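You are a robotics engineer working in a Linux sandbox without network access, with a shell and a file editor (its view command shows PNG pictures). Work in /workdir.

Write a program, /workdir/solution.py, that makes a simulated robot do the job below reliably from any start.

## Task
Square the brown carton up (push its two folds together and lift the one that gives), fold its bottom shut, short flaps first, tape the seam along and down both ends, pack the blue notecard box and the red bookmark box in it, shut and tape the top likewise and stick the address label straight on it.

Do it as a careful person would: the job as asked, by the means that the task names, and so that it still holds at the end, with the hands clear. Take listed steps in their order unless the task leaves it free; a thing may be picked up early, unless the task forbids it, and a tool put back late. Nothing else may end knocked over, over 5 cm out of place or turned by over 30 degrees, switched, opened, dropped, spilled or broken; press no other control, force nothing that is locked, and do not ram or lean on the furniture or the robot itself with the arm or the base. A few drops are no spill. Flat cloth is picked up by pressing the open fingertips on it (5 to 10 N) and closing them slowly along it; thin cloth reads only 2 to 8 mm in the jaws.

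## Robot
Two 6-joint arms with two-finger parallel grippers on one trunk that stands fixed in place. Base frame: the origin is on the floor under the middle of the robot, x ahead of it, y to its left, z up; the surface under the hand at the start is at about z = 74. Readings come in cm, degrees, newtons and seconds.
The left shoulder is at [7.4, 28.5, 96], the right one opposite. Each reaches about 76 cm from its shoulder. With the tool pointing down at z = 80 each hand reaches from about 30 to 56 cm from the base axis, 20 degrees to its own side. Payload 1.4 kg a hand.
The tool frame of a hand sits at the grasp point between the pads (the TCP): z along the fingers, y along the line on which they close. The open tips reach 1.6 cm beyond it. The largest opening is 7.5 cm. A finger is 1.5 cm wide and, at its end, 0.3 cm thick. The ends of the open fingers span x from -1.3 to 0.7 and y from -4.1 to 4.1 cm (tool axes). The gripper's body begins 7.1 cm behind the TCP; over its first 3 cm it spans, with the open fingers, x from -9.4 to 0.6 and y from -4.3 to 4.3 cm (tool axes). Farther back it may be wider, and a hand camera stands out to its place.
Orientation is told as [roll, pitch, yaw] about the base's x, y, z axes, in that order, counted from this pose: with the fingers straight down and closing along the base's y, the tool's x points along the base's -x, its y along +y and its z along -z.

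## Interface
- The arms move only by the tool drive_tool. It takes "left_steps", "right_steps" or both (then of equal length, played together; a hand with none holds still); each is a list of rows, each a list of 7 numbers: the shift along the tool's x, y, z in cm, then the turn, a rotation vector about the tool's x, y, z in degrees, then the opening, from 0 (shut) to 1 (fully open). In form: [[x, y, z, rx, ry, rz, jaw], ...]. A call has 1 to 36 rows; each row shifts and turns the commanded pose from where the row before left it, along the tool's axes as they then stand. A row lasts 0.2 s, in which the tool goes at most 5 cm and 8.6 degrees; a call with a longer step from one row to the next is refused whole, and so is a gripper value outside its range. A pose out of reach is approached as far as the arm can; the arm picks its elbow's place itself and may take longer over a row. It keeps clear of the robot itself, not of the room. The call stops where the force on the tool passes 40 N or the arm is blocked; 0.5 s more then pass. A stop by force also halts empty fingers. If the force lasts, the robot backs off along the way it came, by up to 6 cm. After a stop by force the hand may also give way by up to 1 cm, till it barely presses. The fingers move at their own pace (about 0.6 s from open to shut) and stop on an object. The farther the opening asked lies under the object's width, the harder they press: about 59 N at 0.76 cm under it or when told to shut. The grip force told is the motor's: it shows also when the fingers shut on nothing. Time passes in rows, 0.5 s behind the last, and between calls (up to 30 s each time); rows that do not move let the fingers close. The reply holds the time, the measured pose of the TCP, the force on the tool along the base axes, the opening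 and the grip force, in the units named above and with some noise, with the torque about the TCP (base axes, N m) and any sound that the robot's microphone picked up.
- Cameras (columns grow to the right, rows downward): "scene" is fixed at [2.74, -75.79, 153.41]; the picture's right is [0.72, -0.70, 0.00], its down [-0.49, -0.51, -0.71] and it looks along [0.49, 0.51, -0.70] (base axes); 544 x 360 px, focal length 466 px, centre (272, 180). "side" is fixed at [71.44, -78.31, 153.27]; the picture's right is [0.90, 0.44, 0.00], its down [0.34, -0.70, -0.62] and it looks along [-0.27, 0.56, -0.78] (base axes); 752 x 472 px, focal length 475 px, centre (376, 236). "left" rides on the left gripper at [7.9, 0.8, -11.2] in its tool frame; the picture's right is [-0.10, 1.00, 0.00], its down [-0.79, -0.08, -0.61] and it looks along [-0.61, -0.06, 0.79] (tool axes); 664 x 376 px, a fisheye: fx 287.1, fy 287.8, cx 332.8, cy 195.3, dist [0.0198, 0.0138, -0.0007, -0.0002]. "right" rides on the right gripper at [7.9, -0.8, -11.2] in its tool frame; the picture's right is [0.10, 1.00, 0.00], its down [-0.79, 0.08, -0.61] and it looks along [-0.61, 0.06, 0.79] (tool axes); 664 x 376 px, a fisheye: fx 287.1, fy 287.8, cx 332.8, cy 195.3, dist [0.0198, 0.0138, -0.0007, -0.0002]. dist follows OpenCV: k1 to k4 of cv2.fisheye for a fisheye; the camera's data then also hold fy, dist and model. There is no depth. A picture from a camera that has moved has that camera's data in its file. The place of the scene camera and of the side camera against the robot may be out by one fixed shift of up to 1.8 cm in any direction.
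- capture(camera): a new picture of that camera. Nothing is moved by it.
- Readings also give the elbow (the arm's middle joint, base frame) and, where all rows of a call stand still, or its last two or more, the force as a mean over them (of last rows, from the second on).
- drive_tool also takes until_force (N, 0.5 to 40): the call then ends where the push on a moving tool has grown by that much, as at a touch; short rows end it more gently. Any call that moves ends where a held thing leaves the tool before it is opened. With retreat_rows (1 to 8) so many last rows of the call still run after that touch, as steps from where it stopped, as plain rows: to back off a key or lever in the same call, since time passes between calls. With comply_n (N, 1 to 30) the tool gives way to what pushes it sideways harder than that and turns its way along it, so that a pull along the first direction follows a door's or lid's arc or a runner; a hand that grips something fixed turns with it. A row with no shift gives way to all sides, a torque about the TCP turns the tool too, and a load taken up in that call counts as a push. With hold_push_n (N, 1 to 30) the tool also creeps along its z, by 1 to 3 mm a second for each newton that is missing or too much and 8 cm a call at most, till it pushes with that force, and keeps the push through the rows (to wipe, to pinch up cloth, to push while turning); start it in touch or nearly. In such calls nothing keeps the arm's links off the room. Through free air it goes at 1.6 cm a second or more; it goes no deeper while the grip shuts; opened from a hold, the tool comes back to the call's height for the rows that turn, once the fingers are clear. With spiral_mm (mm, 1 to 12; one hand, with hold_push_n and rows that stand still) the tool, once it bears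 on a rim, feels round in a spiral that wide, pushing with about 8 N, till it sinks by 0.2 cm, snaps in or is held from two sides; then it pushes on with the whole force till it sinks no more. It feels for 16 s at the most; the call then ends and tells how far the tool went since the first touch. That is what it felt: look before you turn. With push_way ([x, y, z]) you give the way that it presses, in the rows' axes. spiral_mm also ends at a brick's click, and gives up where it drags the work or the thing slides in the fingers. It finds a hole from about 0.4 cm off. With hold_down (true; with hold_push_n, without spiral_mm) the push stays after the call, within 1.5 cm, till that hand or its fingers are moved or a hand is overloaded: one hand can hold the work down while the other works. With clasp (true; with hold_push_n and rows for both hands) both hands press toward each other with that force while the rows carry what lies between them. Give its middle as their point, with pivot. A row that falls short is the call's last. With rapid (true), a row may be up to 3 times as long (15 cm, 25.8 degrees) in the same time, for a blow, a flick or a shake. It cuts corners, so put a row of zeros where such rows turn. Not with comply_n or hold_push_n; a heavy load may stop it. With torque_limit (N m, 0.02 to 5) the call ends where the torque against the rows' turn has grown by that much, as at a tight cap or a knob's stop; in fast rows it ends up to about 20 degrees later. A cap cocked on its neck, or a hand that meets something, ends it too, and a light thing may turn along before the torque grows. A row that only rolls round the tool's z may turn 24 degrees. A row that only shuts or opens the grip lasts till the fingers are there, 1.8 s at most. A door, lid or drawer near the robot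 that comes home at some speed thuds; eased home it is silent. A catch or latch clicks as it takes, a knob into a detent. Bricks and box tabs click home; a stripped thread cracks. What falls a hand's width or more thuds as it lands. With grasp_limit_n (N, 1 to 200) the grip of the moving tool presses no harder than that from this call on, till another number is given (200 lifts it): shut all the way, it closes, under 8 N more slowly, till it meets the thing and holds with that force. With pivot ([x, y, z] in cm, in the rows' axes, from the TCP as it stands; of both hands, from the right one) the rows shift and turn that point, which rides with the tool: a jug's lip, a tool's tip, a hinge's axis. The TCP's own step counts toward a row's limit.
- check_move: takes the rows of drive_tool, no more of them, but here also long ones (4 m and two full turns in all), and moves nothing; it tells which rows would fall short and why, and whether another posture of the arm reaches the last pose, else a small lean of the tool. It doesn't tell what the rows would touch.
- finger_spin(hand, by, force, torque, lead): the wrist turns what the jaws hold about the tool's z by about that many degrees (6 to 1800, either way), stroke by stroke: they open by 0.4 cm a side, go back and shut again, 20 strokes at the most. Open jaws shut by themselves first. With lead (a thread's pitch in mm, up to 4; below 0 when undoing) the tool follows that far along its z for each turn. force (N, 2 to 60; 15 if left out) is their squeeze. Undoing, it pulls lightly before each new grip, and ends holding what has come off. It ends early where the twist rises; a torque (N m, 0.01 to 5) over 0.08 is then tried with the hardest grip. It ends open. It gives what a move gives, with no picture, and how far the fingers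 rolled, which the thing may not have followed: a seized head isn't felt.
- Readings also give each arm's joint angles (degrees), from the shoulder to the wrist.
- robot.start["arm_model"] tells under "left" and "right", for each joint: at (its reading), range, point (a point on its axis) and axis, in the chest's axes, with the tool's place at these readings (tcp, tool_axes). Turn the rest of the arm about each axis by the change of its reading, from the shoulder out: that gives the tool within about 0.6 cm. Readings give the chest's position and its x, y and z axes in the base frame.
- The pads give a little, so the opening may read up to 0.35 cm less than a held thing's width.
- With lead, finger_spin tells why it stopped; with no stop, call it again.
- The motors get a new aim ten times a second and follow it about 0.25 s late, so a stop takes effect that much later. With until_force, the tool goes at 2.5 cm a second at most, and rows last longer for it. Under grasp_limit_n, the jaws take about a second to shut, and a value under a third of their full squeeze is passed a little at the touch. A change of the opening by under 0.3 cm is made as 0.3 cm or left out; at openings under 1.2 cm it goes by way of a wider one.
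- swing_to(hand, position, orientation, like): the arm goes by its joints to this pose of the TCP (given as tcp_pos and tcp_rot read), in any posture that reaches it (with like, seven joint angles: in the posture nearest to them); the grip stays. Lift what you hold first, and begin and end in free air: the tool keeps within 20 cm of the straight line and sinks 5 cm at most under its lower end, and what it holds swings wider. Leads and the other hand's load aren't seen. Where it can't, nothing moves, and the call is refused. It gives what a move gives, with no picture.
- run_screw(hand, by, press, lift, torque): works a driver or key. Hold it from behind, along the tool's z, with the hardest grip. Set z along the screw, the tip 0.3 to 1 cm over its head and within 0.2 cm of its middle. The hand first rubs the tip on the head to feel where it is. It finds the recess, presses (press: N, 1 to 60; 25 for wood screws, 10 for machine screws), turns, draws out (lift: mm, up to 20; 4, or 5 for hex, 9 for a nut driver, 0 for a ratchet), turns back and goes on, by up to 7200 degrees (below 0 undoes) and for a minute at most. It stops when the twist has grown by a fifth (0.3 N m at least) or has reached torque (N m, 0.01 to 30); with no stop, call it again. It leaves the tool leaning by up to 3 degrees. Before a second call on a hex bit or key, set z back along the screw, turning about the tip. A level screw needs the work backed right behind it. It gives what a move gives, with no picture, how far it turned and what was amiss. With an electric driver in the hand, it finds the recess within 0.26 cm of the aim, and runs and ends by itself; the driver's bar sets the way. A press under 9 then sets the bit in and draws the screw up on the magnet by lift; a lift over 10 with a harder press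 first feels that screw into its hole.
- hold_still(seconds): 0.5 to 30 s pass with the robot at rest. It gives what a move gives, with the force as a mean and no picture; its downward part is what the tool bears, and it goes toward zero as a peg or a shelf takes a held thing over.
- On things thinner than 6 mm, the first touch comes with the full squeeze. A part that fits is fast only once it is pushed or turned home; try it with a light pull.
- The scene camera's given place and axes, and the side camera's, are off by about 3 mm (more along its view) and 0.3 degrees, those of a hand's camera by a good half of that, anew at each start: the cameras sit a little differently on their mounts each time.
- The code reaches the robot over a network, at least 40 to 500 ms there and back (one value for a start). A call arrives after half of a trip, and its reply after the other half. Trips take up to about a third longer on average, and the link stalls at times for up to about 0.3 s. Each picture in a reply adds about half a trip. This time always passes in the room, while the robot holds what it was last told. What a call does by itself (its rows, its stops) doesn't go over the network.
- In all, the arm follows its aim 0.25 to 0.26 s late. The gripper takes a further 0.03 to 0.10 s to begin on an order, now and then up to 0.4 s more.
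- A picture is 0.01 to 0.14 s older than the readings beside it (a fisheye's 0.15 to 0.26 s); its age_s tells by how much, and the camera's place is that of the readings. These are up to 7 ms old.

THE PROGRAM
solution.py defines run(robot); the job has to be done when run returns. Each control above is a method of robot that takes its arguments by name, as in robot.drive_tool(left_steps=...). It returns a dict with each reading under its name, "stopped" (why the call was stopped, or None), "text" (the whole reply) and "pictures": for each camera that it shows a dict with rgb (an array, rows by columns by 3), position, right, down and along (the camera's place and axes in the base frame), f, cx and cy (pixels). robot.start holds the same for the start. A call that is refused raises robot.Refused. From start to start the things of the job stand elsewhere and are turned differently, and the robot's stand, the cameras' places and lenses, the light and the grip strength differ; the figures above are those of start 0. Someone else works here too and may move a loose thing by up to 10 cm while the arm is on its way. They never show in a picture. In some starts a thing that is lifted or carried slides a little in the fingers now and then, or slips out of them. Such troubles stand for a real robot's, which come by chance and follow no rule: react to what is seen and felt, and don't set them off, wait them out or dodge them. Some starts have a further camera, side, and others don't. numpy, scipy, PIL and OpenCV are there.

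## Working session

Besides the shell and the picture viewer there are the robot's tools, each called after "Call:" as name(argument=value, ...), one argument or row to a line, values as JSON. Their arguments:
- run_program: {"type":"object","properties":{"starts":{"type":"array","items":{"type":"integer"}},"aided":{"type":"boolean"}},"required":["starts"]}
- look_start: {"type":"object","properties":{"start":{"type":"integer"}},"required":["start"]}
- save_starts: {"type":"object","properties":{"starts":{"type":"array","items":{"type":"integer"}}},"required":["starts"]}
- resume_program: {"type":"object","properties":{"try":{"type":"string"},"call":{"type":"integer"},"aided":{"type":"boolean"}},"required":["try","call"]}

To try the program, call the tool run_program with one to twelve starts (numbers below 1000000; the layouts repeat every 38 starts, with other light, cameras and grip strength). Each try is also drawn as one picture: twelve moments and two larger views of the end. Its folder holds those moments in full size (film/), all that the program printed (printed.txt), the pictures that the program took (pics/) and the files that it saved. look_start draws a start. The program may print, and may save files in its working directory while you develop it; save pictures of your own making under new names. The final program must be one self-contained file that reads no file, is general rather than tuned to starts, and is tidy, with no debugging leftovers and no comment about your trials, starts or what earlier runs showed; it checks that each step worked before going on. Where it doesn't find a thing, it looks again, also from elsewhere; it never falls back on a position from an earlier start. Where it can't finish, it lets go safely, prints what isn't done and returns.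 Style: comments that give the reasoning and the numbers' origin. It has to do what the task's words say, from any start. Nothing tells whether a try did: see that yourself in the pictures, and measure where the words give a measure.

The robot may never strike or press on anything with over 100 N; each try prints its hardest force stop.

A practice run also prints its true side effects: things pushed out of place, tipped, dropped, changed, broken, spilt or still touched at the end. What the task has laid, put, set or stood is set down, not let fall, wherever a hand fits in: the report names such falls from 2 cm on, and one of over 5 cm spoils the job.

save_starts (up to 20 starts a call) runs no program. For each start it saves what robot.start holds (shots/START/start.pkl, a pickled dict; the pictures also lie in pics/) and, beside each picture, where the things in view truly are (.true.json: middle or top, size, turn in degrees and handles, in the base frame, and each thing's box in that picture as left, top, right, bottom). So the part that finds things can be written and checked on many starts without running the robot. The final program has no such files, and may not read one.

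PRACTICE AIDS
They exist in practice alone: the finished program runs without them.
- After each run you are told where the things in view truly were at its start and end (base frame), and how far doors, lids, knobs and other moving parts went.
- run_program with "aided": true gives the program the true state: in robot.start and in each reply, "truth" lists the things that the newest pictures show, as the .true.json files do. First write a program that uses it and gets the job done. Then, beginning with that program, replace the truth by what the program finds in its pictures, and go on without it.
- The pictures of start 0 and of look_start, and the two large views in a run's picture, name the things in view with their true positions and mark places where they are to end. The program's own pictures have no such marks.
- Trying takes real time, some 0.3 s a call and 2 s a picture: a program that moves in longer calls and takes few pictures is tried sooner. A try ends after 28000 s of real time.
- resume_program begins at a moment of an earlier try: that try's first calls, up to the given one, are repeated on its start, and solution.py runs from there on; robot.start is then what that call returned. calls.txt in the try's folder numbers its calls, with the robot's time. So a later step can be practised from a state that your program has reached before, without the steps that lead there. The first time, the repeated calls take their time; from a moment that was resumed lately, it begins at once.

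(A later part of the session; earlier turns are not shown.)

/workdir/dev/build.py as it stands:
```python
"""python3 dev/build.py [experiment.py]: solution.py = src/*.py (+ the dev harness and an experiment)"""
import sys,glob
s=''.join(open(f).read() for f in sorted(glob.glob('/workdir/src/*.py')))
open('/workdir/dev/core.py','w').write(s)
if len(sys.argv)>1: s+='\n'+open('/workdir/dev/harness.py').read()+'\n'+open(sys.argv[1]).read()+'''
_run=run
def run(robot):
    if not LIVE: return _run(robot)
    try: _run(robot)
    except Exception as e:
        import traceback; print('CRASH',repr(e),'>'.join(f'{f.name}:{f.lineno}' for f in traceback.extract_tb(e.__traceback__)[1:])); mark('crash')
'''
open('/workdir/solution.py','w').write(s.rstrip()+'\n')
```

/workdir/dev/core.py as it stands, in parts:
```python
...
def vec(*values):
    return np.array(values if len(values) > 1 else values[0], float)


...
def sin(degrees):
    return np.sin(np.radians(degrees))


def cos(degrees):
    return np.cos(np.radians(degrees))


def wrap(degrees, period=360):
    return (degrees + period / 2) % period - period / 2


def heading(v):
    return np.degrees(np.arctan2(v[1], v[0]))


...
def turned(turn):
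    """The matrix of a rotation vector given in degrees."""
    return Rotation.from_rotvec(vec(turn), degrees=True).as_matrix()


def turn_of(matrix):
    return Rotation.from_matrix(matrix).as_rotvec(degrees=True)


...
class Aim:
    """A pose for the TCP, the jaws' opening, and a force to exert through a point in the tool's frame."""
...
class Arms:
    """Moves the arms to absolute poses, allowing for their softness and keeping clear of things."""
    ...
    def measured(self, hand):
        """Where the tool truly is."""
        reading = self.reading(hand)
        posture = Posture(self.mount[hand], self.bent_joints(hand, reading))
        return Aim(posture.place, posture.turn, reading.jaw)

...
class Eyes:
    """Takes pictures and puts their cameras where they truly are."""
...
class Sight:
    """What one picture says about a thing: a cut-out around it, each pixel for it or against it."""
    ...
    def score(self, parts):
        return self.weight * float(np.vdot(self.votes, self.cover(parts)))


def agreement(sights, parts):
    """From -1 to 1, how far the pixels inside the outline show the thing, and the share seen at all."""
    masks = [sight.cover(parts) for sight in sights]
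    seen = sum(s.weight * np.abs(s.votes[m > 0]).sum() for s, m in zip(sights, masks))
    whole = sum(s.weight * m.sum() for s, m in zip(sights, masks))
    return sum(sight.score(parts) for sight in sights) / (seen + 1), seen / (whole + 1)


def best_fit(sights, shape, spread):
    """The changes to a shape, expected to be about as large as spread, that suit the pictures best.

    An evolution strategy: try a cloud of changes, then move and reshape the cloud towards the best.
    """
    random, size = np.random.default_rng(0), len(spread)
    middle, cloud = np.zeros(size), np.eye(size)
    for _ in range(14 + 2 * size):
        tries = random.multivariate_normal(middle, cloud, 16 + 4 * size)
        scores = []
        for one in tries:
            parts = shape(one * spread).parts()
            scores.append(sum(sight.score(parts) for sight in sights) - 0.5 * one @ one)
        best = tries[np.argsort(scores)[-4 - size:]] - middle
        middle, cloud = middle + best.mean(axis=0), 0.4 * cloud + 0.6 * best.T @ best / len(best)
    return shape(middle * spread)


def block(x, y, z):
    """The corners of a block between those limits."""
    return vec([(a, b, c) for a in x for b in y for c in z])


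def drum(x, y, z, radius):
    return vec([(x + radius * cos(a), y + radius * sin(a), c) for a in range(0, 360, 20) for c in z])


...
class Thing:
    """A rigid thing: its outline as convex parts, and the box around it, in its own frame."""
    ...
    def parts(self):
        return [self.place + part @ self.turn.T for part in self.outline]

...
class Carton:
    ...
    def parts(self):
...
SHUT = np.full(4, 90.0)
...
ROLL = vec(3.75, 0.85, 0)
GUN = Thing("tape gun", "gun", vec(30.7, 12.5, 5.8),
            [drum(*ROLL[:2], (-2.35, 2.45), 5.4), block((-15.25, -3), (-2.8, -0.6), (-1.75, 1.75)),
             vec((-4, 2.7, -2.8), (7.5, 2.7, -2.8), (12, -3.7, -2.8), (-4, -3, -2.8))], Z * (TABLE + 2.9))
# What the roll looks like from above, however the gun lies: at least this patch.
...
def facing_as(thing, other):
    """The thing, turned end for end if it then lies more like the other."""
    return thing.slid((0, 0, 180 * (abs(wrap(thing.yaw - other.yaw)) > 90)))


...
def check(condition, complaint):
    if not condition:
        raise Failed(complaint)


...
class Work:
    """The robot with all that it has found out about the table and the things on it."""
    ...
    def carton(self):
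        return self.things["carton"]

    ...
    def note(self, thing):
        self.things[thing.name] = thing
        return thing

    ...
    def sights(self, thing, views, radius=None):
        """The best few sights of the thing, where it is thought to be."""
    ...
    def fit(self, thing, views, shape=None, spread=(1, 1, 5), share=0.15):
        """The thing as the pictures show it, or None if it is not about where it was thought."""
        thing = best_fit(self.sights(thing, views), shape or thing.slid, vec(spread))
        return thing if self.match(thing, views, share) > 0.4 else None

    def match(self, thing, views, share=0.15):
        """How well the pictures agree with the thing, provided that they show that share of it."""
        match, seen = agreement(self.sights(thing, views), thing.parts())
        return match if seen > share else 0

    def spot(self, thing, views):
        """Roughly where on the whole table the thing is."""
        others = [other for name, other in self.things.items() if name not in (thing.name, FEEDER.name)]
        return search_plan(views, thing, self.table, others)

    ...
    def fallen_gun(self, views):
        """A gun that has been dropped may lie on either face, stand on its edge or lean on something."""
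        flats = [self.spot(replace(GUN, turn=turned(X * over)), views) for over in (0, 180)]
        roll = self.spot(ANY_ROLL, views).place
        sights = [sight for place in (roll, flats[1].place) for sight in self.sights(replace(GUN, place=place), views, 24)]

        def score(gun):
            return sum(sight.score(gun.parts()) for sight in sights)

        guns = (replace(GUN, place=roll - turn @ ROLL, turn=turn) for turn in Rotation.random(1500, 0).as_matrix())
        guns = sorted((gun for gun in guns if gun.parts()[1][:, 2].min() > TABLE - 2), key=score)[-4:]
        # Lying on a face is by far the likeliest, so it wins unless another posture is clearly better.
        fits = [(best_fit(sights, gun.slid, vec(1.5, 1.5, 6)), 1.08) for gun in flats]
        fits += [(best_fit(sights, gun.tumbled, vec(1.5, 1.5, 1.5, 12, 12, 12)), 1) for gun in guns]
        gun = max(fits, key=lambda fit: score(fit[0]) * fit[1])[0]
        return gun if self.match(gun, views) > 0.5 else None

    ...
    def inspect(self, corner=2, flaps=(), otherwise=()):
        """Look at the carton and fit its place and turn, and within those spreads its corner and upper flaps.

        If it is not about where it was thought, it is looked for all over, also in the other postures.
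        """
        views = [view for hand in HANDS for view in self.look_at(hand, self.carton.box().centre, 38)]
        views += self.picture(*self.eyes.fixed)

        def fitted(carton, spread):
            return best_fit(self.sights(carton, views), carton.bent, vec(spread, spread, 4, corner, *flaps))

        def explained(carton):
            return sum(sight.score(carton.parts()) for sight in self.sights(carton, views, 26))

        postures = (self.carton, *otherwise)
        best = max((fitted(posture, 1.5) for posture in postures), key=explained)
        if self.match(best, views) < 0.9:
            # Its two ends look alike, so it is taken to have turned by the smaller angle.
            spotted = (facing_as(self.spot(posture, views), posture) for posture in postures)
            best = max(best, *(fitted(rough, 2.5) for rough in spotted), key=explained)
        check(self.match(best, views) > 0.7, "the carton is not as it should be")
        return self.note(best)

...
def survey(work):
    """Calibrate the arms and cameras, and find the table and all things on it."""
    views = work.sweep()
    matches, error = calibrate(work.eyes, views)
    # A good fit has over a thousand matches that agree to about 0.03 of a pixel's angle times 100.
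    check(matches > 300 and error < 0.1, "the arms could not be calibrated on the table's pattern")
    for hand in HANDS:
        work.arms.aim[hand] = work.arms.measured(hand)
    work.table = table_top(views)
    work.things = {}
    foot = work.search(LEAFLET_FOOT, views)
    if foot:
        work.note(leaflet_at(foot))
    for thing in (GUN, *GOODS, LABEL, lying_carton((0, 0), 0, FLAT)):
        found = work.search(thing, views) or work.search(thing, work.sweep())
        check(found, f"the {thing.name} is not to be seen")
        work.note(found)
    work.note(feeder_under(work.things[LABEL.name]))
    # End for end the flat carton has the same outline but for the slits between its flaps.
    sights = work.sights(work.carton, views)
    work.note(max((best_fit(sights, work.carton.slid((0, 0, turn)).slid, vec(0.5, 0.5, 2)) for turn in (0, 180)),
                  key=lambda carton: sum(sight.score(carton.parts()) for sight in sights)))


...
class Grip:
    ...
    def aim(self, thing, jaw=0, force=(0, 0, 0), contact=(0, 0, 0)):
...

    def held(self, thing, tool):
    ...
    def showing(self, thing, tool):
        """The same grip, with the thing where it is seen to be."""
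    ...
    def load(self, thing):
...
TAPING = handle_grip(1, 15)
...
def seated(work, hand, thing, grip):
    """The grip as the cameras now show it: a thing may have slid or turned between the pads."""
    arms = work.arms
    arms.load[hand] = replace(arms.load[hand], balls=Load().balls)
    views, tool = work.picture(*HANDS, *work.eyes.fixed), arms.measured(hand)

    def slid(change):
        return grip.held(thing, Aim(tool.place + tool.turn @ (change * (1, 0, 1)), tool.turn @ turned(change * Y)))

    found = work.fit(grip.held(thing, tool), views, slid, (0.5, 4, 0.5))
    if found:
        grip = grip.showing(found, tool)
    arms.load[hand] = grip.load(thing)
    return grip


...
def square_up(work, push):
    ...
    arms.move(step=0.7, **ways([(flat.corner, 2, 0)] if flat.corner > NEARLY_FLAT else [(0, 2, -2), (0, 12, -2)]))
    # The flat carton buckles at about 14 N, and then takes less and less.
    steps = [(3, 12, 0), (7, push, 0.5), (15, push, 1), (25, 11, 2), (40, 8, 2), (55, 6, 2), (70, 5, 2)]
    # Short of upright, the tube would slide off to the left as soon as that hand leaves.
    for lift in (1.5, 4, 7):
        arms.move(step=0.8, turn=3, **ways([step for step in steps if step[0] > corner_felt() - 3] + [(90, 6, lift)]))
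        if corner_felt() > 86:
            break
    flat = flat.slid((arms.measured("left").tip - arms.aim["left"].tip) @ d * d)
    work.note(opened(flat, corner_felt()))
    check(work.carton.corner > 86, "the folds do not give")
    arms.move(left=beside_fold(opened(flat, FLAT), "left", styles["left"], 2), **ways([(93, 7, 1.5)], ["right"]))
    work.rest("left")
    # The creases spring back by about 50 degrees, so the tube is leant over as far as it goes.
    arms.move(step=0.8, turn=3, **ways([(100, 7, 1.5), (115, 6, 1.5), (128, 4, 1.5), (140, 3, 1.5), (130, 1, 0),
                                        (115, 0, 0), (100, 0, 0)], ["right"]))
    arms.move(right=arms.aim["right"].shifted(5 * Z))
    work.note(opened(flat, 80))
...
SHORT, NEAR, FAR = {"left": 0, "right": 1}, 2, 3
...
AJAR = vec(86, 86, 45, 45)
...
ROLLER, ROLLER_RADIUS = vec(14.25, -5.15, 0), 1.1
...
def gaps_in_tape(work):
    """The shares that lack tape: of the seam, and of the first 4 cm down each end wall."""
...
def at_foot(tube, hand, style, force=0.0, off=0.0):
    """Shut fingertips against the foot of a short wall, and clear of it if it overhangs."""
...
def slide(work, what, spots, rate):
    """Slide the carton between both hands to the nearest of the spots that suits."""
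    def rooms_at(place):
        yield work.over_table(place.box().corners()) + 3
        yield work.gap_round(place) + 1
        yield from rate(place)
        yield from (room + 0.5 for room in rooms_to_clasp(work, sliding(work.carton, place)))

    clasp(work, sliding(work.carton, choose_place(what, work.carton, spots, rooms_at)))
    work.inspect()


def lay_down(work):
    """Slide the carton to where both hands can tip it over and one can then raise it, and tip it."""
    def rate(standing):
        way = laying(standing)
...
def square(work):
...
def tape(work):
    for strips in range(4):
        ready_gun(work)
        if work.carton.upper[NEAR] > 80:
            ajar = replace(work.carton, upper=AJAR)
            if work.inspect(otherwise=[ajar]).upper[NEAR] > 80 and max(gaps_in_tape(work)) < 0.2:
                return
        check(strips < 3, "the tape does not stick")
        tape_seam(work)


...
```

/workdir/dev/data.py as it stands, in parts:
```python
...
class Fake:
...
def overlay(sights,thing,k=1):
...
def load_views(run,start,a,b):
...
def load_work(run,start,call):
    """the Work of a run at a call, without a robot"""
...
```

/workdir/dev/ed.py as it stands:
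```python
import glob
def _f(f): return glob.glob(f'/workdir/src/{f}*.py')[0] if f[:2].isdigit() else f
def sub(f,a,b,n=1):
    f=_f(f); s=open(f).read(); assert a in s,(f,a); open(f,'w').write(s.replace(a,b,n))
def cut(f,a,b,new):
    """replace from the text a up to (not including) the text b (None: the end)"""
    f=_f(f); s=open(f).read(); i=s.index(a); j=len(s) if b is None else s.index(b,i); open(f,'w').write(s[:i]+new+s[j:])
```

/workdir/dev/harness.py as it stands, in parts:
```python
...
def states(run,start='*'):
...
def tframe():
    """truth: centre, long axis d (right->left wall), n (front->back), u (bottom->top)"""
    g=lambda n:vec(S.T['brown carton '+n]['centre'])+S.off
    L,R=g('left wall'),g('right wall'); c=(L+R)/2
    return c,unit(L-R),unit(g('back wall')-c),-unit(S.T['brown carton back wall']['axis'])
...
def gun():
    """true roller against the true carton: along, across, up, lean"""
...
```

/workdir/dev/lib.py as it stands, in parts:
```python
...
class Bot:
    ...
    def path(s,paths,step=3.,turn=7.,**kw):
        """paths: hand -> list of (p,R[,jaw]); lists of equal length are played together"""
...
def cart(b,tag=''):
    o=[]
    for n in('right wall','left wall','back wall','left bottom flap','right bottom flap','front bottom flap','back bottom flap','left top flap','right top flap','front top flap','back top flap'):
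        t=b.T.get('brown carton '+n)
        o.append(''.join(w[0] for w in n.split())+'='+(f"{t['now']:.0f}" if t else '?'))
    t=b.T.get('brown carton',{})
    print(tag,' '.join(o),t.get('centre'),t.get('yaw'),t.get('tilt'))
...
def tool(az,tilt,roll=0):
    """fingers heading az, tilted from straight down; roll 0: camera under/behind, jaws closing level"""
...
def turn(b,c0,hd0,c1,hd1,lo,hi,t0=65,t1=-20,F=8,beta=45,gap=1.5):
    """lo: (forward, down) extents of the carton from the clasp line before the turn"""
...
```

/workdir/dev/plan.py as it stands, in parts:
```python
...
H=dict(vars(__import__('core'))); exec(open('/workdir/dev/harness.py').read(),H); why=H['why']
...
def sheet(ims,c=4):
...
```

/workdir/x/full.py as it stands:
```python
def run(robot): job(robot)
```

```bash
cd /workdir && cat > /tmp/a.py <<'E'
import sys; sys.path.insert(0,'dev')
from plan import *
w=load_work(94,32,291); w=w[0] if isinstance(w,tuple) else w
V=load_views(94,32,288,291); tool=w.arms.measured('right'); k=TAPING.held(GUN,tool)
def slid(change): return TAPING.held(GUN, Aim(tool.place + tool.turn @ (change * (1, 0, 1)), tool.turn @ turned(change * Y)))
f=w.fit(k,V,slid,(0.5,4,0.5)); S=w.sights(k,V)
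print((f.place-k.place)@k.turn,turn_of(k.turn.T@f.turn),[round(s.score(k.parts())) for s in S],[round(s.score(f.parts())) for s in S],w.match(k,V),w.match(f,V))
print({n:(t.place,round(t.yaw)) for n,t in w.things.items()})
o=overlay(S,k,1.1)+overlay(S,f,1.1)
sheet([cv2.cvtColor(x,cv2.COLOR_RGB2BGR) for x in o],4)
E
python3 /tmp/a.py
```

```text
[ 2.39  0.   -0.23] [0.   1.77 0.  ] [126, 141, 49, -12] [160, 156, 39, -6] 0 0.5916801053291709
{'leaflet': (array([ 90.35, -35.98,  83.76]), -7), 'tape gun': (array([ 48.48, -57.69,  76.9 ]), 30), 'blue notecard box': (array([42.33, 31.  , 75.6 ]), 103), 'red bookmark box': (array([47.32, 20.71, 75.3 ]), 119), 'label': (array([52.7, -1.2, 81.5]), 86), 'carton': (array([ 42.13, -18.3 ,  86.2 ]), 124), 'label feeder': (array([56.19, -1.41, 77.75]), -4)}
```

View /workdir/v/a.png

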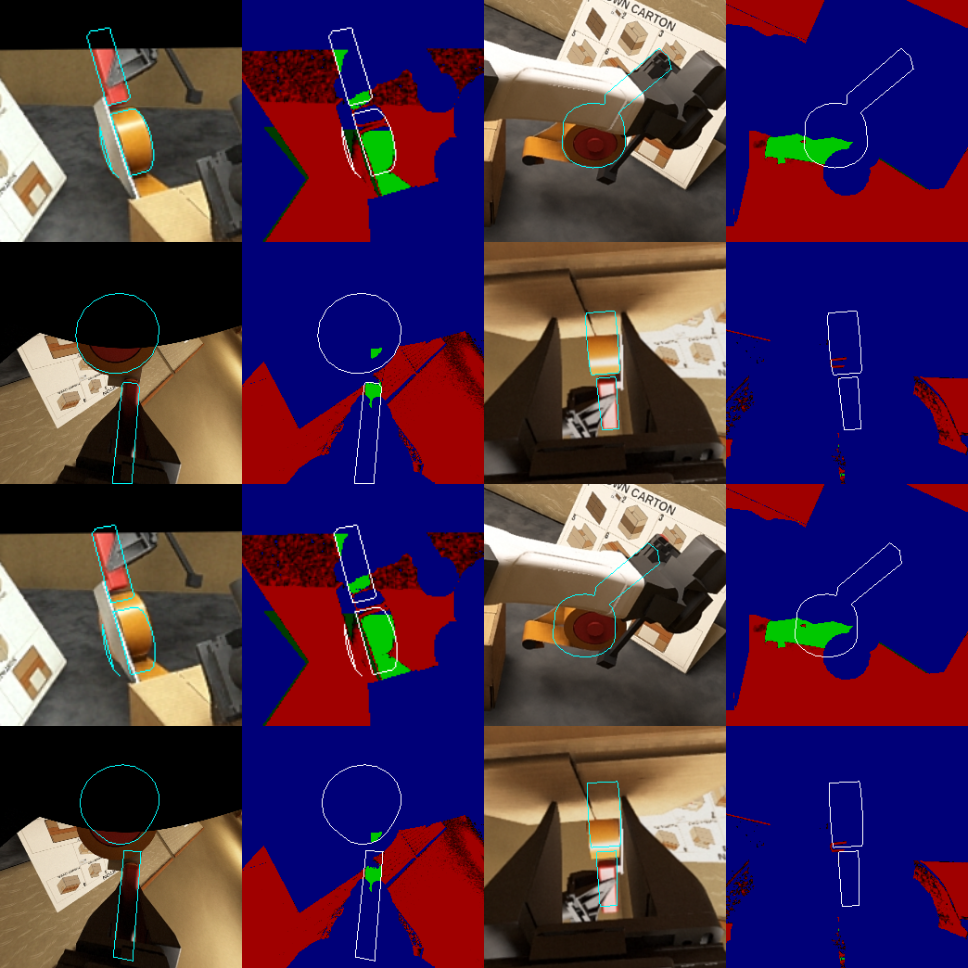

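```bash
cd /workdir && cat /tmp/all16.txt; cat > dev/seat.py <<'E'
"""moments at which the held gun is looked at -> /tmp/seat.pkl"""
import sys; sys.path.insert(0,'/workdir/dev')
from plan import *
import re
out=[]
for d in sorted(glob.glob('/workdir/runs/0[89][0-9]_start*')):
    run,start=map(int,re.findall(r'(\d+)_start(\d+)',d)[0])
    if run<84 or not os.path.exists(d+'/states.pkl') or not os.path.isdir(d+'/views'): continue
    names=sorted(os.listdir(d+'/views')); S=H['states'](run,start)
    for i,f in enumerate(names[:-2]):
        n=int(f[:4])
        if 'left' in f and names[i+1]==f'{n+1:04d}_right.pkl' and n in S:
            w=Work.__new__(Work); w.arms=Arms(Fake(0)); w.eyes=Eyes.__new__(Eyes)
            _,r,T,off,stt=S[n]
            for o,dd in zip((w,w.arms,w.eyes),H['thaw'](stt)): o.__dict__.update(dd)
            w.arms.reply=r
            if 'right' in getattr(w,'carried',{}) and 'red tape gun' in S[n+2][2]:
                T=S[n+2][2]; out.append((run,start,n,stt,r,T['red tape gun'],off))
pickle.dump(out,open('/tmp/seat.pkl','wb')); print(len(out)); print(out[0][5])
E
python3 dev/seat.py; sed -n '/^def load_work/,$p' dev/data.py
```

```text
55
{'name': 'red tape gun', 'centre': [57.6, -37.6, 94.7], 'size': [30.7, 12.5, 5.8], 'yaw': 131.0, 'tilt': 90, 'foot_top_z': [78.7, 110.8], 'handles': [[60.3, -40.7, 103.3]]}
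def load_work(run,start,call):
    """the Work of a run at a call, without a robot"""
    import core
    G=dict(vars(core)); exec(open('/workdir/dev/harness.py').read(),G)
    n,r,T,off,stt=G['states'](run,start)[call]; w=Work.__new__(Work); w.arms=Arms(Fake(0)); w.eyes=Eyes.__new__(Eyes)
    for o,d in zip((w,w.arms,w.eyes),G['thaw'](stt)): o.__dict__.update(d)
    w.arms.reply=r; w.T=T; w.off=off
    return w
```

```bash
cd /workdir && cat > dev/seat2.py <<'E'
import sys; sys.path.insert(0,'/workdir/dev')
from plan import *
import core
def cases():
    for run,start,n,stt,r,t,off in pickle.load(open('/tmp/seat.pkl','rb')):
        w=Work.__new__(Work); w.arms=Arms(Fake(0)); w.eyes=Eyes.__new__(Eyes)
        for o,dd in zip((w,w.arms,w.eyes),H['thaw'](stt)): o.__dict__.update(dd)
        w.arms.reply=r; V=load_views(run,start,n,n+3); V=[v for i,v in enumerate(V) if v.n==n+i]
        grip=w.carried['right'][1]; tool=w.arms.measured('right'); k=grip.held(GUN,tool)
        c=(vec(t['centre'])+off-k.place)@k.turn; h=(vec(t['handles'][0])-t['centre'])@k.turn
        yield (run,start,n),w,V,grip,tool,k,c,h
if __name__=='__main__':
  for tag,w,V,grip,tool,k,c,h in cases():
    a=wrap(heading(h)-heading(vec(-9.3,-1.7,0)))
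    def slid(change): return grip.held(GUN, Aim(tool.place + tool.turn @ (change * (1, 0, 1)), tool.turn @ turned(change * Y)))
    f=w.fit(k,V,slid,(0.5,4,0.5)); true=c+turned(Z*a)@ROLLER-ROLLER
    print(tag,len(V),f'z{k.place[2]:.0f}','true roller',true[:2].round(1),f'{a:.0f}','fit',None if not f else ((f.place+f.turn@ROLLER-k.place)@k.turn-ROLLER)[:2].round(1))
E
python3 dev/seat2.py
```

```text
(86, 2, 193) 4 z95 true roller [-0.1  0.1] 0 fit None
(86, 2, 229) 4 z82 true roller [0.3 0.2] 0 fit [0.6 0. ]
(86, 2, 271) 4 z94 true roller [0.4 0.2] 0 fit None
(86, 5, 213) 4 z94 true roller [-0.6  0.1] 0 fit [-0.  0.]
(86, 5, 249) 4 z82 true roller [-0.5 -0.1] -0 fit [-0.2  0. ]
(87, 17, 228) 4 z94 true roller [-0.2  0.2] 0 fit [ 0. -0.]
(87, 17, 261) 4 z81 true roller [-0.1  0.3] 1 fit None
(87, 2, 198) 4 z94 true roller [-0.4 -0. ] -0 fit None
(87, 2, 231) 4 z82 true roller [0.5 0.4] 1 fit [ 0.6 -0. ]
(87, 33, 216) 4 z94 true roller [-0.3  0.1] 0 fit None
(87, 5, 216) 4 z94 true roller [-0.2  0.1] 0 fit None
(87, 5, 249) 4 z81 true roller [0.  0.1] 0 fit None
(87, 5, 430) 4 z88 true roller [0.1 0.4] 1 fit None
(87, 5, 464) 4 z81 true roller [0.4 0.1] 0 fit [0.6 0. ]
(87, 6, 216) 4 z94 true roller [-0.1 -0. ] -0 fit None
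(87, 6, 251) 4 z80 true roller [0.4 0.4] 0 fit [0.4 0. ]
(87, 6, 301) 4 z94 true roller [-0.2  0.2] 0 fit None
(87, 6, 403) 4 z94 true roller [0.  0.1] 0 fit None
(87, 6, 437) 4 z82 true roller [0.3 0.2] -0 fit [ 0.6 -0. ]
(87, 6, 482) 4 z94 true roller [0.  0.1] -0 fit None
(87, 6, 770) 4 z88 true roller [-0.2  0.1] 0 fit None
(87, 6, 803) 4 z82 true roller [-0.1  0.3] 0 fit [ 0.3 -0. ]
(90, 33, 255) 4 z85 true roller [3.9 2.6] 15 fit [ 2.1 -0. ]
(91, 33, 255) 4 z82 true roller [-0.2  0.3] 0 fit [-0.3 -0. ]
(92, 33, 214) 4 z94 true roller [-0.3 -0. ] -0 fit None
(92, 33, 247) 4 z81 true roller [0.8 0.3] 0 fit [ 0.5 -0. ]
(92, 33, 430) 4 z88 true roller [-0.3 -0.1] -0 fit [-0.2 -0. ]
(92, 33, 463) 4 z80 true roller [-0.1  0.2] -0 fit [-0.2  0. ]
(92, 6, 216) 4 z94 true roller [-0.1  0.1] -0 fit None
(92, 6, 250) 4 z81 true roller [0.3 0.4] 0 fit [0.5 0. ]
(92, 8, 215) 4 z94 true roller [-0.1 -0.1] -0 fit None
(94, 0, 453) 4 z94 true roller [-0.  0.] -0 fit None
(94, 0, 486) 4 z81 true roller [0.1 0.2] 0 fit [0. 0.]
(94, 0, 692) 4 z88 true roller [-0.3  0.1] 0 fit None
(94, 0, 725) 4 z81 true roller [0.3 0.1] -0 fit [1.2 0. ]
(94, 1, 223) 4 z94 true roller [0.1 0. ] -0 fit None
(94, 1, 257) 4 z81 true roller [0.4 0.1] 0 fit [ 0.2 -0. ]
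(94, 1, 461) 4 z88 true roller [-0.1  0.1] 0 fit [-0.1 -0. ]
(94, 1, 494) 4 z81 true roller [0.1 0.2] 0 fit [-0. -0.]
(94, 17, 238) 4 z94 true roller [-0.3  0.1] -0 fit [-0.1  0. ]
(94, 17, 271) 4 z81 true roller [-0.2  0.2] 0 fit [-0.1  0. ]
(94, 32, 288) 4 z94 true roller [-0.2  0. ] -0 fit [2.4 0. ]
(94, 32, 322) 4 z81 true roller [0.  0.1] -0 fit [0.1 0. ]
(94, 32, 367) 4 z95 true roller [-0.1 -0. ] -0 fit [2.2 0. ]
(94, 32, 401) 4 z82 true roller [0.1 0.1] -0 fit [0. 0.]
(94, 32, 446) 4 z95 true roller [-0.3  0. ] -0 fit [2.4 0. ]
(94, 32, 480) 4 z81 true roller [0.  0.2] 0 fit [0.1 0. ]
(94, 32, 549) 4 z94 true roller [ 0.1 -0.1] -0 fit [ 2.1 -0. ]
(94, 32, 584) 4 z81 true roller [0.4 0.2] 0 fit [0.4 0. ]
(94, 32, 629) 4 z94 true roller [ 0. -0.] -0 fit [0.8 0. ]
(94, 32, 663) 4 z81 true roller [0.3 0.2] 0 fit [0.4 0. ]
(94, 32, 708) 4 z94 true roller [-0.2 -0.2] -1 fit None
(94, 32, 741) 4 z81 true roller [ 0. -0.] -0 fit [0.2 0. ]
(94, 32, 953) 4 z88 true roller [-0.3 -0.1] -0 fit [-0.  0.]
(94, 32, 987) 4 z80 true roller [0.  0.1] -0 fit [0.2 0. ]
```

```bash
cd /workdir && cat /tmp/all16.txt; cat > /tmp/a.py <<'E'
import sys; sys.path.insert(0,'dev')
from seat2 import *
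C=[c for c in cases() if c[0] in((94,32,288),(94,1,223),(92,33,430),(94,0,486),(87,2,198),(94,0,725))]
o=[]
for tag,w,V,grip,tool,k,c,h in C:
    k=replace(k,place=k.place+k.turn@c)
    for v in V[2:]:
        s=Sight(v,k.place+k.turn@vec(8,-2,0),11,'gun',w.table)
        im=cv2.resize(np.clip(s.colours,0,255).astype('u1'),(300,300),interpolation=cv2.INTER_CUBIC); sc=300/s.colours.shape[0]
        def px(p): q=(k.place+vec(p)@k.turn.T-s.place)@s.turn; return np.int32(sc*(s.half+.5+s.focal*q[:,:2]/q[:,2:]))
        for z in(-2.35,2.45):
            cv2.polylines(im,[px([(14.25+1.1*cos(a),-5.15+1.1*sin(a),z) for a in range(0,360,30)])],1,(0,255,255))
            cv2.polylines(im,[px([(3.75+5.4*cos(a),.85+5.4*sin(a),z) for a in range(0,360,10)])],1,(0,255,255))
        o.append(cv2.cvtColor(im,cv2.COLOR_RGB2BGR))
sheet(o,4)
E
python3 /tmp/a.py
```

```text
(no output)
```

View /workdir/v/a.png

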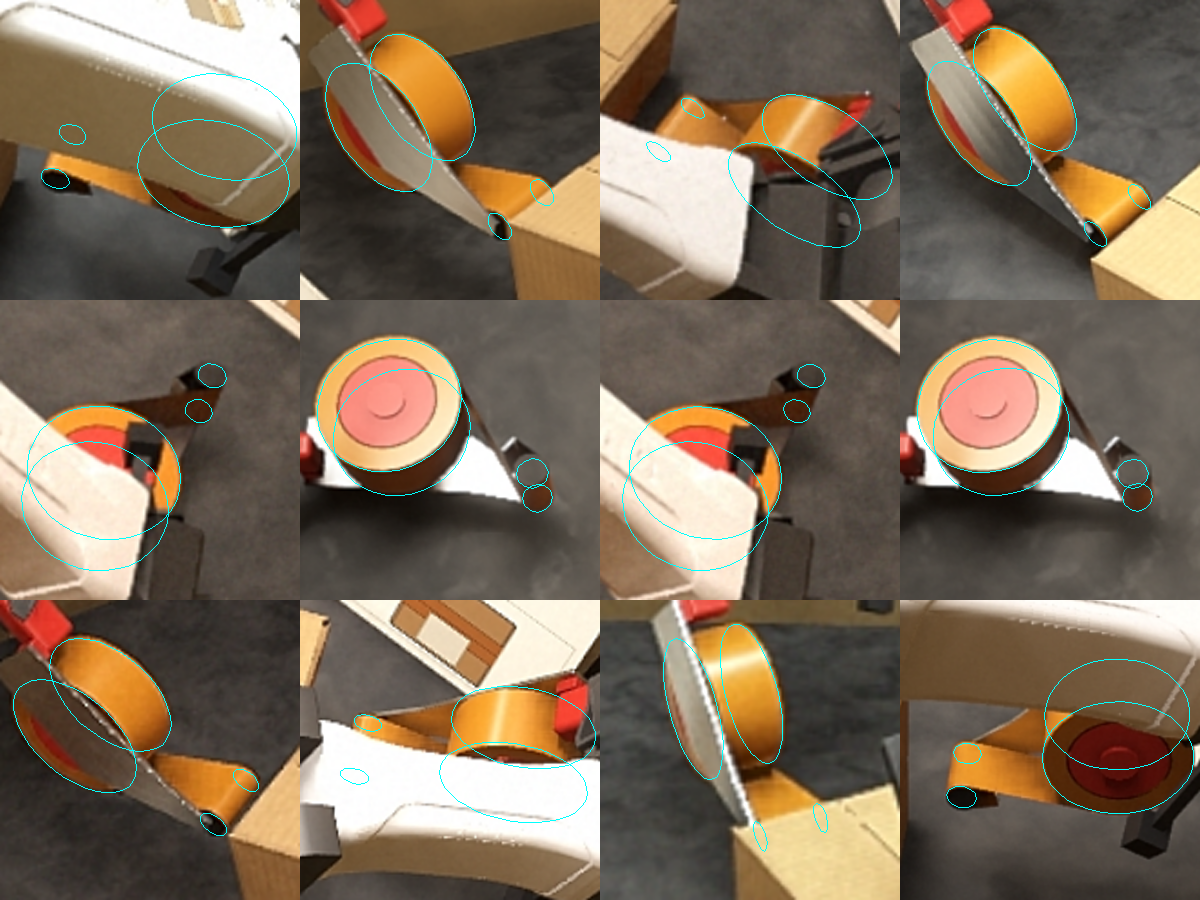

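```bash
cd /workdir && cat > /tmp/a.py <<'E'
import sys; sys.path.insert(0,'dev')
from seat2 import *
band=vec([(x,y,z) for x,y in((8.6,3.2),(13.3,-5.7),(13.6,-5.6)) for z in(-2.35,2.45)])
G2=replace(GUN,outline=GUN.outline[:2]+[band,drum(14.25,-5.15,(-2.35,2.45),1.1)]+GUN.outline[2:])
G1=replace(GUN,outline=GUN.outline[:2]+[band]+GUN.outline[2:])
rows=[]
for tag,w,V,grip,tool,k,c,h in cases():
  o=[]
  for G in(G1,G2):
   for VV in (V,V[:3]):
    def slid(change): return grip.held(G, Aim(tool.place + tool.turn @ (change * (1, 0, 1)), tool.turn @ turned(change * Y)))
    k=grip.held(G,tool); S=w.sights(k,VV); f=best_fit(S,slid,vec(0.5,4,0.5)); m,seen=agreement(w.sights(f,VV),f.parts())
    e=((f.place+f.turn@ROLLER-k.place)@k.turn-ROLLER-c)
    o+=[e[0],e[2],m,seen]
  rows.append(o)
  if k.place[2]>86 or abs(o[0])>.5: print(tag,f'z{k.place[2]:.0f}',' | '.join(' '.join(f'{x:.2f}' for x in o[i:i+4]) for i in range(0,16,4)))
print(np.sqrt(np.median(np.square(rows),0)))
E
python3 /tmp/a.py; cat /tmp/all16.txt
```

```text
(86, 2, 193) z95 -0.09 0.24 0.78 0.13 | 0.26 -0.24 0.82 0.02 | -0.10 0.38 0.75 0.13 | 0.26 -0.24 0.82 0.02
(86, 2, 271) z94 0.04 -0.71 0.82 0.12 | 0.28 -0.07 0.89 0.02 | -0.08 -0.76 0.80 0.12 | 0.28 -0.07 0.89 0.02
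(86, 5, 213) z94 0.38 -0.26 0.69 0.23 | 0.31 -0.49 0.81 0.17 | 0.21 -0.38 0.69 0.22 | 0.19 -0.52 0.79 0.16
(87, 17, 228) z94 0.17 -0.29 0.74 0.22 | 0.36 -0.17 0.71 0.14 | 0.03 -0.19 0.73 0.21 | 0.36 -0.17 0.71 0.13
(87, 2, 198) z94 0.14 0.08 0.75 0.12 | 0.34 -1.83 0.70 0.01 | -0.08 0.24 0.74 0.12 | 0.34 -1.83 0.70 0.01
(87, 33, 216) z94 0.24 0.45 0.79 0.16 | 0.38 -0.84 0.60 0.04 | -0.00 0.29 0.78 0.16 | 0.43 -0.56 0.60 0.04
(87, 5, 216) z94 0.24 -0.23 0.65 0.13 | 0.56 -0.86 0.84 0.05 | 0.21 -0.42 0.63 0.13 | 0.34 -0.67 0.73 0.05
(87, 5, 430) z88 0.23 -1.00 0.70 0.12 | -0.10 -2.67 0.53 0.01 | 0.14 -1.03 0.70 0.12 | -0.11 -2.68 0.53 0.01
(87, 6, 216) z94 0.27 0.46 0.62 0.13 | 0.24 -2.12 0.77 0.02 | 0.15 0.34 0.61 0.12 | 0.24 -2.12 0.77 0.02
(87, 6, 301) z94 0.03 -0.11 0.43 0.14 | 0.68 3.49 0.28 0.02 | 0.23 -0.03 0.39 0.14 | 0.68 3.51 0.28 0.02
(87, 6, 403) z94 -0.00 -0.14 0.60 0.15 | 0.10 -3.51 0.84 0.02 | -0.00 -0.13 0.55 0.15 | 0.10 -3.51 0.84 0.02
(87, 6, 482) z94 0.02 -0.10 0.64 0.15 | 0.26 -2.40 0.84 0.02 | 0.03 0.01 0.57 0.15 | 0.26 -2.40 0.84 0.02
(87, 6, 770) z88 -0.08 -0.06 0.64 0.15 | -0.24 -1.57 0.76 0.00 | -0.07 0.04 0.64 0.15 | -0.24 -1.57 0.76 0.00
(90, 33, 255) z85 -1.18 -3.11 0.59 0.34 | -2.92 0.16 -0.50 0.10 | -1.35 -3.41 0.59 0.35 | -2.98 -0.19 -0.50 0.09
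(92, 33, 214) z94 0.42 0.57 0.76 0.16 | 0.37 -1.07 0.51 0.06 | 0.13 0.42 0.78 0.16 | 0.28 -0.69 0.51 0.05
(92, 33, 430) z88 0.11 0.14 0.76 0.18 | 0.31 -1.13 0.56 0.06 | -0.08 0.06 0.76 0.18 | 0.82 -1.19 0.56 0.06
(92, 6, 216) z94 0.22 0.34 0.65 0.12 | 0.23 -2.89 0.87 0.02 | 0.21 0.37 0.65 0.11 | 0.23 -2.89 0.87 0.02
(92, 8, 215) z94 0.06 -0.07 0.71 0.13 | 1.26 -1.86 0.90 0.12 | -0.25 -0.02 0.70 0.12 | 0.60 -1.36 0.82 0.11
(94, 0, 453) z94 0.97 -1.67 0.84 0.14 | 1.14 -1.77 0.93 0.14 | 0.11 -0.86 0.82 0.13 | 0.09 -1.05 0.89 0.13
(94, 0, 692) z88 0.84 -0.41 0.66 0.04 | 1.16 -0.37 0.86 0.03 | 0.74 -0.34 0.54 0.05 | 0.92 -0.41 0.60 0.03
(94, 0, 725) z81 0.98 -2.86 0.31 0.22 | -0.01 -0.80 0.45 0.10 | 0.19 -4.16 0.26 0.22 | 0.08 -1.49 0.40 0.11
(94, 1, 223) z94 0.07 0.33 0.80 0.16 | 0.09 0.43 0.77 0.19 | -0.06 0.19 0.77 0.16 | -0.11 0.24 0.76 0.19
(94, 1, 461) z88 0.02 0.25 0.82 0.17 | -0.18 0.25 0.81 0.20 | -0.18 0.24 0.80 0.17 | -0.18 0.24 0.80 0.20
(94, 17, 238) z94 -0.03 -0.04 0.70 0.21 | 0.23 -0.09 0.65 0.14 | -0.06 0.00 0.69 0.20 | 0.23 -0.09 0.65 0.13
(94, 32, 288) z94 0.01 -0.32 0.74 0.18 | 0.28 0.11 0.58 0.15 | -0.20 -0.22 0.73 0.17 | 0.28 0.11 0.58 0.13
(94, 32, 367) z95 -0.04 -0.33 0.74 0.17 | 0.21 0.09 0.57 0.14 | -0.25 -0.34 0.72 0.17 | 0.21 0.09 0.57 0.13
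(94, 32, 446) z95 -0.09 -0.30 0.74 0.17 | 0.12 -0.04 0.58 0.14 | -0.14 -0.25 0.71 0.17 | 0.12 0.02 0.58 0.13
(94, 32, 549) z94 -0.09 -0.33 0.72 0.18 | 0.27 0.25 0.53 0.14 | -0.25 -0.34 0.71 0.17 | 0.27 0.25 0.53 0.13
(94, 32, 629) z94 -0.05 -0.18 0.71 0.17 | 0.21 0.06 0.54 0.14 | -0.16 -0.20 0.69 0.16 | 0.21 0.06 0.54 0.13
(94, 32, 708) z94 -0.15 -0.05 0.69 0.15 | 0.14 0.11 0.51 0.13 | -0.26 -0.19 0.67 0.15 | 0.14 0.11 0.51 0.12
(94, 32, 953) z88 -0.00 -0.20 0.78 0.19 | 0.29 0.01 0.70 0.17 | -0.21 -0.34 0.78 0.19 | 0.02 -0.11 0.70 0.16
[0.09 0.3  0.77 0.18 0.23 0.37 0.71 0.1  0.2  0.36 0.74 0.18 0.23 0.49 0.7  0.1 ]
```

```bash
cd /workdir && cat > /tmp/a.py <<'E'
import sys; sys.path.insert(0,'dev')
from seat2 import *
band=vec([(x,y,z) for x,y in((8.6,3.2),(13.3,-5.7),(13.6,-5.6)) for z in(-2.35,2.45)])
G=replace(GUN,outline=GUN.outline[:2]+[band]+GUN.outline[2:])
rows=[]
for tag,w,V,grip,tool,k,c,h in cases():
   if k.place[2]<86: continue
   o=[]
   for VV in (V,V[:3]):
    def slid(change): return grip.held(G, Aim(tool.place + tool.turn @ (change * (1, 0, 1)), tool.turn @ turned(change * Y)))
    k=grip.held(G,tool); S=w.sights(k,VV); f=best_fit(S,slid,vec(0.5,4,0.5)); sc=lambda t:sum(s.score(t.parts()) for s in S)
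    o+=[sc(f)]+[sc(f)-sc(slid(vec(x))) for x in((0,0,0),(1,0,0),(-1,0,0),(2,0,0),(0,6,0),(0,-6,0))]
   rows.append(o)
print(np.percentile(rows,[0,25,50,75,90,100],axis=0).round())
E
python3 /tmp/a.py; cat /tmp/all16.txt; pgrep -f mock.py | wc -l; cat /tmp/m0.txt /tmp/m1.txt | wc -l
```

```text
[[ 96.   4.  20.  50.  80.  98.  26.   7.   1.   3.   7.   8.   7.   1.]
 [338.  10.  64.  76. 132. 175.  96.  44.   7.  19.  30.  21.  40.   8.]
 [402.  21.  82.  89. 158. 215. 130. 111.  11.  30.  52.  52.  82.  51.]
 [477.  32. 102. 118. 197. 248. 185. 232.  25.  43.  70.  89. 110.  90.]
 [528.  53. 118. 151. 226. 280. 284. 373.  39.  72.  84. 144. 173. 143.]
 [629. 122. 150. 179. 266. 349. 343. 450.  45. 119. 133. 214. 264. 270.]]
0 ok 387c 95s close the@38,-23,118=1.6#10/27s LS
3 ok 353c 50s bring_fla@40,-13,100=1.5#6/9s close the@43,-22,124=2.1#8/9s
5 ok 55c 6s Looking again: the right hand cannot reach [ 40. -31.  89.] Looking again: the right hand cannot reach [ 40. -31.  89.] Not done 3 squaring the carton up: the carton does not stay open #55
7 ok 55c 11s > #17 carry blue by travel 0.5 lb36-label f@7:0.5 lb36-label@4:2.0 Looking again: the right hand cannot reach [ 35. -25.  89.] Looking again: the right hand cannot reach [ 35. -25.  89.] Not done 3 squaring the carton up: the carton does not stay open #55
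12 ok 352c 34s close the@47,-13,130=1.4#8/14s
13 ok 373c 31s bring_fla@40,-24,100=1.3#0/4s close the@46,-18,124=0.8#8/3s pack the @39,-5,94=0.9#2/0s close the@46,-18,130=1.0#0/4s > #17 carry blue by travel 0.3 lb39-label f@8:0.3 lb39-label@6:0.5
18 ok 351c 16s > #17 carry blue by travel 0.2 lb38-label f@9:0.2 lb38-label@7:1.3
21 ok 342c 29s close the@47,-13,130=1.4#8/11s
24 ok 361c 33s close the@47,-13,130=1.4#8/10s
25 ok 361c 43s close the@47,-13,130=1.4#8/10s close the@47,-10,135=1.8#8/11s > #27 carry blue by travel -0.1 lb36-label f@7:-0.1 lb36-label@5:0.7
29 ok 372c 66s raise the@36,-21,80=1.3#4/2s close the@36,-22,118=1.7#10/16s LS
31 ok 361c 41s close the@47,-13,130=1.4#8/15s
32 ok 350c 36s bring_fla@40,-19,100=1.0#1/5s bring_fla@40,-19,100=1.0#1/5s close the@46,-18,124=0.8#8/5s pack the @39,-4,91=1.4#0/0s close the@47,-17,130=1.2#10/5s
35 ok 350c 40s bring_fla@42,-14,110=1.7#6/9s
36 ok 360c 41s bring_fla@44,-14,110=2.3#6/9s
0
38
```

```bash
cd /workdir && cat > /tmp/e.py <<'E'
from ed import *
sub('60','''    flat = flat.slid((arms.measured("left").tip - arms.aim["left"].tip) @ d * d)
''','''    # The soft left arm has given way a little, and the tube with it.
    flat = flat.slid(np.clip((arms.measured("left").tip - arms.aim["left"].tip) @ d, 0, 2) * d)
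''')
sub('30','''GUN = Thing("tape gun", "gun", vec(30.7, 12.5, 5.8),
            [drum(*ROLL[:2], (-2.35, 2.45), 5.4), block((-15.25, -3), (-2.8, -0.6), (-1.75, 1.75)),
''','''# The roll, the handle, the tape on its way to the roller, and the plate that carries them.
GUN = Thing("tape gun", "gun", vec(30.7, 12.5, 5.8),
            [drum(*ROLL[:2], (-2.35, 2.45), 5.4), block((-15.25, -3), (-2.8, -0.6), (-1.75, 1.75)),
             vec([(*xy, z) for xy in ((8.6, 3.2), (13.3, -5.7), (13.6, -5.6)) for z in (-2.35, 2.45)]),
''')
sub('50','''    found = work.fit(grip.held(thing, tool), views, slid, (0.5, 4, 0.5))
    if found:
        grip = grip.showing(found, tool)
''','''    # The arm hides most of it. By chance alone a slide gains up to 60 points in such pictures, a turn 150.
    sights = work.sights(grip.held(thing, tool), views)
    fits = [(grip.held(thing, tool), 0)]
    fits += [(best_fit(sights, slid, vec(0.5, turn, 0.5)), chance) for turn, chance in ((0, 60), (4, 150))]
    grip = grip.showing(max(fits, key=lambda fit: score(sights, fit[0]) - fit[1])[0], tool)
''')
sub('30','''def agreement(''','''def score(sights, thing):
    parts = thing.parts()
    return sum(sight.score(parts) for sight in sights)


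def agreement(''')
sub('30','''        scores = []
        for one in tries:
            parts = shape(one * spread).parts()
            scores.append(sum(sight.score(parts) for sight in sights) - 0.5 * one @ one)
''','''        scores = [score(sights, shape(one * spread)) - 0.5 * one @ one for one in tries]
''')
sub('40','''
        def score(gun):
            return sum(sight.score(gun.parts()) for sight in sights)

''','''''')
sub('40','''key=score)[-4:]''','''key=partial(score, sights))[-4:]''')
sub('40','''score(fit[0]) * fit[1]''','''score(sights, fit[0]) * fit[1]''')
sub('40','''            return sum(sight.score(carton.parts()) for sight in self.sights(carton, views, 26))''','''            return score(self.sights(carton, views, 26), carton)''')
sub('40','''key=lambda carton: sum(sight.score(carton.parts()) for sight in sights)))''','''key=partial(score, sights)))''')
E
PYTHONPATH=dev python3 /tmp/e.py; python3 dev/build.py x/full.py; grep -n "score" src/*.py | cut -c1-170; cat > /tmp/a.py <<'E'
import sys; sys.path.insert(0,'dev')
from plan import *
import core
for run,st,c in ((94,0,279),(94,0,295),(92,8,534),(94,1,273),(94,32,338),(94,1,510)):
    w=load_work(run,st,c-9); V=load_views(run,st,c-9,c); T=load_work(run,st,c).T
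    print(run,st,c,[v.n for v in V],w.carton.upper,[T.get('brown carton '+k+' flap',{}).get('now') for k in('front bottom','back bottom','front top','back top')])
    for up in (SHUT,AJAR,vec(88,88,53,53),vec(88,88,65,65)):
        k=replace(w.carton,upper=up); k=best_fit(w.sights(k,V),k.bent,vec(1.5,1.5,4,2))
        print('   ',up,round(score(w.sights(k,V,26),k)),round(score(w.sights(w.carton,V,26),k)),round(w.match(k,V),2),k.place-w.carton.place)
E
python3 /tmp/a.py
```

```text
src/30_shapes.py:68:    def score(self, parts):
src/30_shapes.py:72:def score(sights, thing):
src/30_shapes.py:74:    return sum(sight.score(parts) for sight in sights)
src/30_shapes.py:82:    return sum(sight.score(parts) for sight in sights) / (seen + 1), seen / (whole + 1)
src/30_shapes.py:94:        scores = [score(sights, shape(one * spread)) - 0.5 * one @ one for one in tries]
src/30_shapes.py:95:        best = tries[np.argsort(scores)[-4 - size:]] - middle
src/40_room.py:258:        guns = sorted((gun for gun in guns if gun.parts()[1][:, 2].min() > TABLE - 2), key=partial(score, sights))[-4:]
src/40_room.py:262:        gun = max(fits, key=lambda fit: score(sights, fit[0]) * fit[1])[0]
src/40_room.py:290:            return score(self.sights(carton, views, 26), carton)
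src/40_room.py:351:                  key=partial(score, sights)))
src/50_carry.py:109:    grip = grip.showing(max(fits, key=lambda fit: score(sights, fit[0]) - fit[1])[0], tool)
94 0 279 [273, 276, 278, 279] [90. 90. 90. 90.] [53.1, 53.1, 0.8, 1.2]
    [90. 90. 90. 90.] 6495 6513 0.95 [-0.2   0.22  0.  ]
    [86. 86. 45. 45.] 5906 6473 0.93 [-0.23  0.23  0.  ]
    [88. 88. 53. 53.] 6041 6554 0.95 [-0.28  0.27  0.  ]
    [88. 88. 65. 65.] 6174 6541 0.96 [-0.2   0.24  0.  ]
94 0 295 [286, 289, 292, 294, 295] [90. 90. 90. 90.] [53.1, 53.1, 0.8, 1.2]
    [90. 90. 90. 90.] 7242 7248 0.96 [-0.01 -0.03  0.  ]
    [86. 86. 45. 45.] 6631 7231 0.93 [-0.01  0.    0.  ]
    [88. 88. 53. 53.] 6806 7339 0.96 [-0.06 -0.    0.  ]
    [88. 88. 65. 65.] 6924 7290 0.96 [-0.01  0.03  0.  ]
92 8 534 [528, 531, 533, 534] [90. 90. 90. 90.] [90.2, 90.0, 53.1, 53.1]
    [90. 90. 90. 90.] 5665 5699 0.94 [-0.11  0.12  0.  ]
    [86. 86. 45. 45.] 5381 5861 0.92 [-0.1   0.08  0.  ]
    [88. 88. 53. 53.] 5491 5905 0.94 [-0.1   0.09  0.  ]
    [88. 88. 65. 65.] 5482 5785 0.92 [-0.08  0.17  0.  ]
94 1 273 [267, 270, 272, 273] [90. 90. 90. 90.] [90.3, 90.3, 0.9, 1.0]
    [90. 90. 90. 90.] 5791 5797 1.0 [0.1  0.07 0.  ]
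    [86. 86. 45. 45.] 5158 5688 0.95 [0.03 0.13 0.  ]
    [88. 88. 53. 53.] 5243 5714 0.96 [-0.02  0.12  0.  ]
    [88. 88. 65. 65.] 5413 5758 0.97 [0.01 0.16 0.  ]
94 32 338 [332, 335, 337, 338] [90. 90. 90. 90.] [90.3, 90.3, 1.6, 0.5]
    [90. 90. 90. 90.] 6693 6538 0.99 [ 0.9  -1.51  0.  ]
    [86. 86. 45. 45.] 6062 6423 0.95 [ 0.88 -1.53  0.  ]
    [88. 88. 53. 53.] 6199 6499 0.97 [ 0.87 -1.53  0.  ]
    [88. 88. 65. 65.] 6361 6532 0.97 [ 0.87 -1.49  0.  ]
94 1 510 [504, 507, 509, 510] [90. 90. 90. 90.] [90.0, 90.0, 90.3, 90.3]
    [90. 90. 90. 90.] 5702 5682 1.0 [ 0.13 -0.12  0.  ]
    [86. 86. 45. 45.] 5047 5559 0.95 [0.04 0.09 0.  ]
    [88. 88. 53. 53.] 5131 5587 0.96 [0.02 0.12 0.  ]
    [88. 88. 65. 65.] 5312 5642 0.97 [0.   0.12 0.  ]
```

```bash
cd /workdir && cat > /tmp/e.py <<'E'
from ed import *
cut('40','''        def explained(carton):''','''        check(self.match(best, views) > 0.7''','''        def likeliest(cartons):
            # Scores can be compared only within the same sights.
            return max(cartons, key=partial(score, [sight for one in cartons for sight in self.sights(one, views, 26)]))

        postures = (self.carton, *otherwise)
        best = likeliest([fitted(posture, 1.5) for posture in postures])
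        if self.match(best, views) < 0.9:
            # Its two ends look alike, so it is taken to have turned by the smaller angle.
            spotted = (facing_as(self.spot(posture, views), posture) for posture in postures)
            best = likeliest([best, *(fitted(rough, 2.5) for rough in spotted)])
''')
sub('90','''            ajar = replace(work.carton, upper=AJAR)
            if work.inspect(otherwise=[ajar]).upper[NEAR] > 80 and max(gaps_in_tape(work)) < 0.2:
                return
''','''            work.inspect()
            if max(gaps_in_tape(work)) < 0.15:
                return
            # Without the tape the flaps may have risen again.
            work.note(replace(work.carton, upper=AJAR))
''')
E
PYTHONPATH=dev python3 /tmp/e.py; python3 dev/build.py x/full.py; python3 dev/mock.py 5 7 | cut -c1-300
```

```text
5 ok 55c 503r 29p 5s Looking again: the right hand cannot reach [ 40. -31.  89.] Looking again: the right hand cannot reach [ 40. -31.  89.] Not done 3 squaring the carton up: the carton does not stay open #55
7 ok 55c 522r 29p 11s > #17 carry blue by travel 0.5 lb36-label f@7:0.5 lb36-label@4:2.0 Looking again: the right hand cannot reach [ 35. -25.  89.] Looking again: the right hand cannot reach [ 35. -25.  89.] Not done 3 squaring the carton up: the carton does not stay open #55
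```

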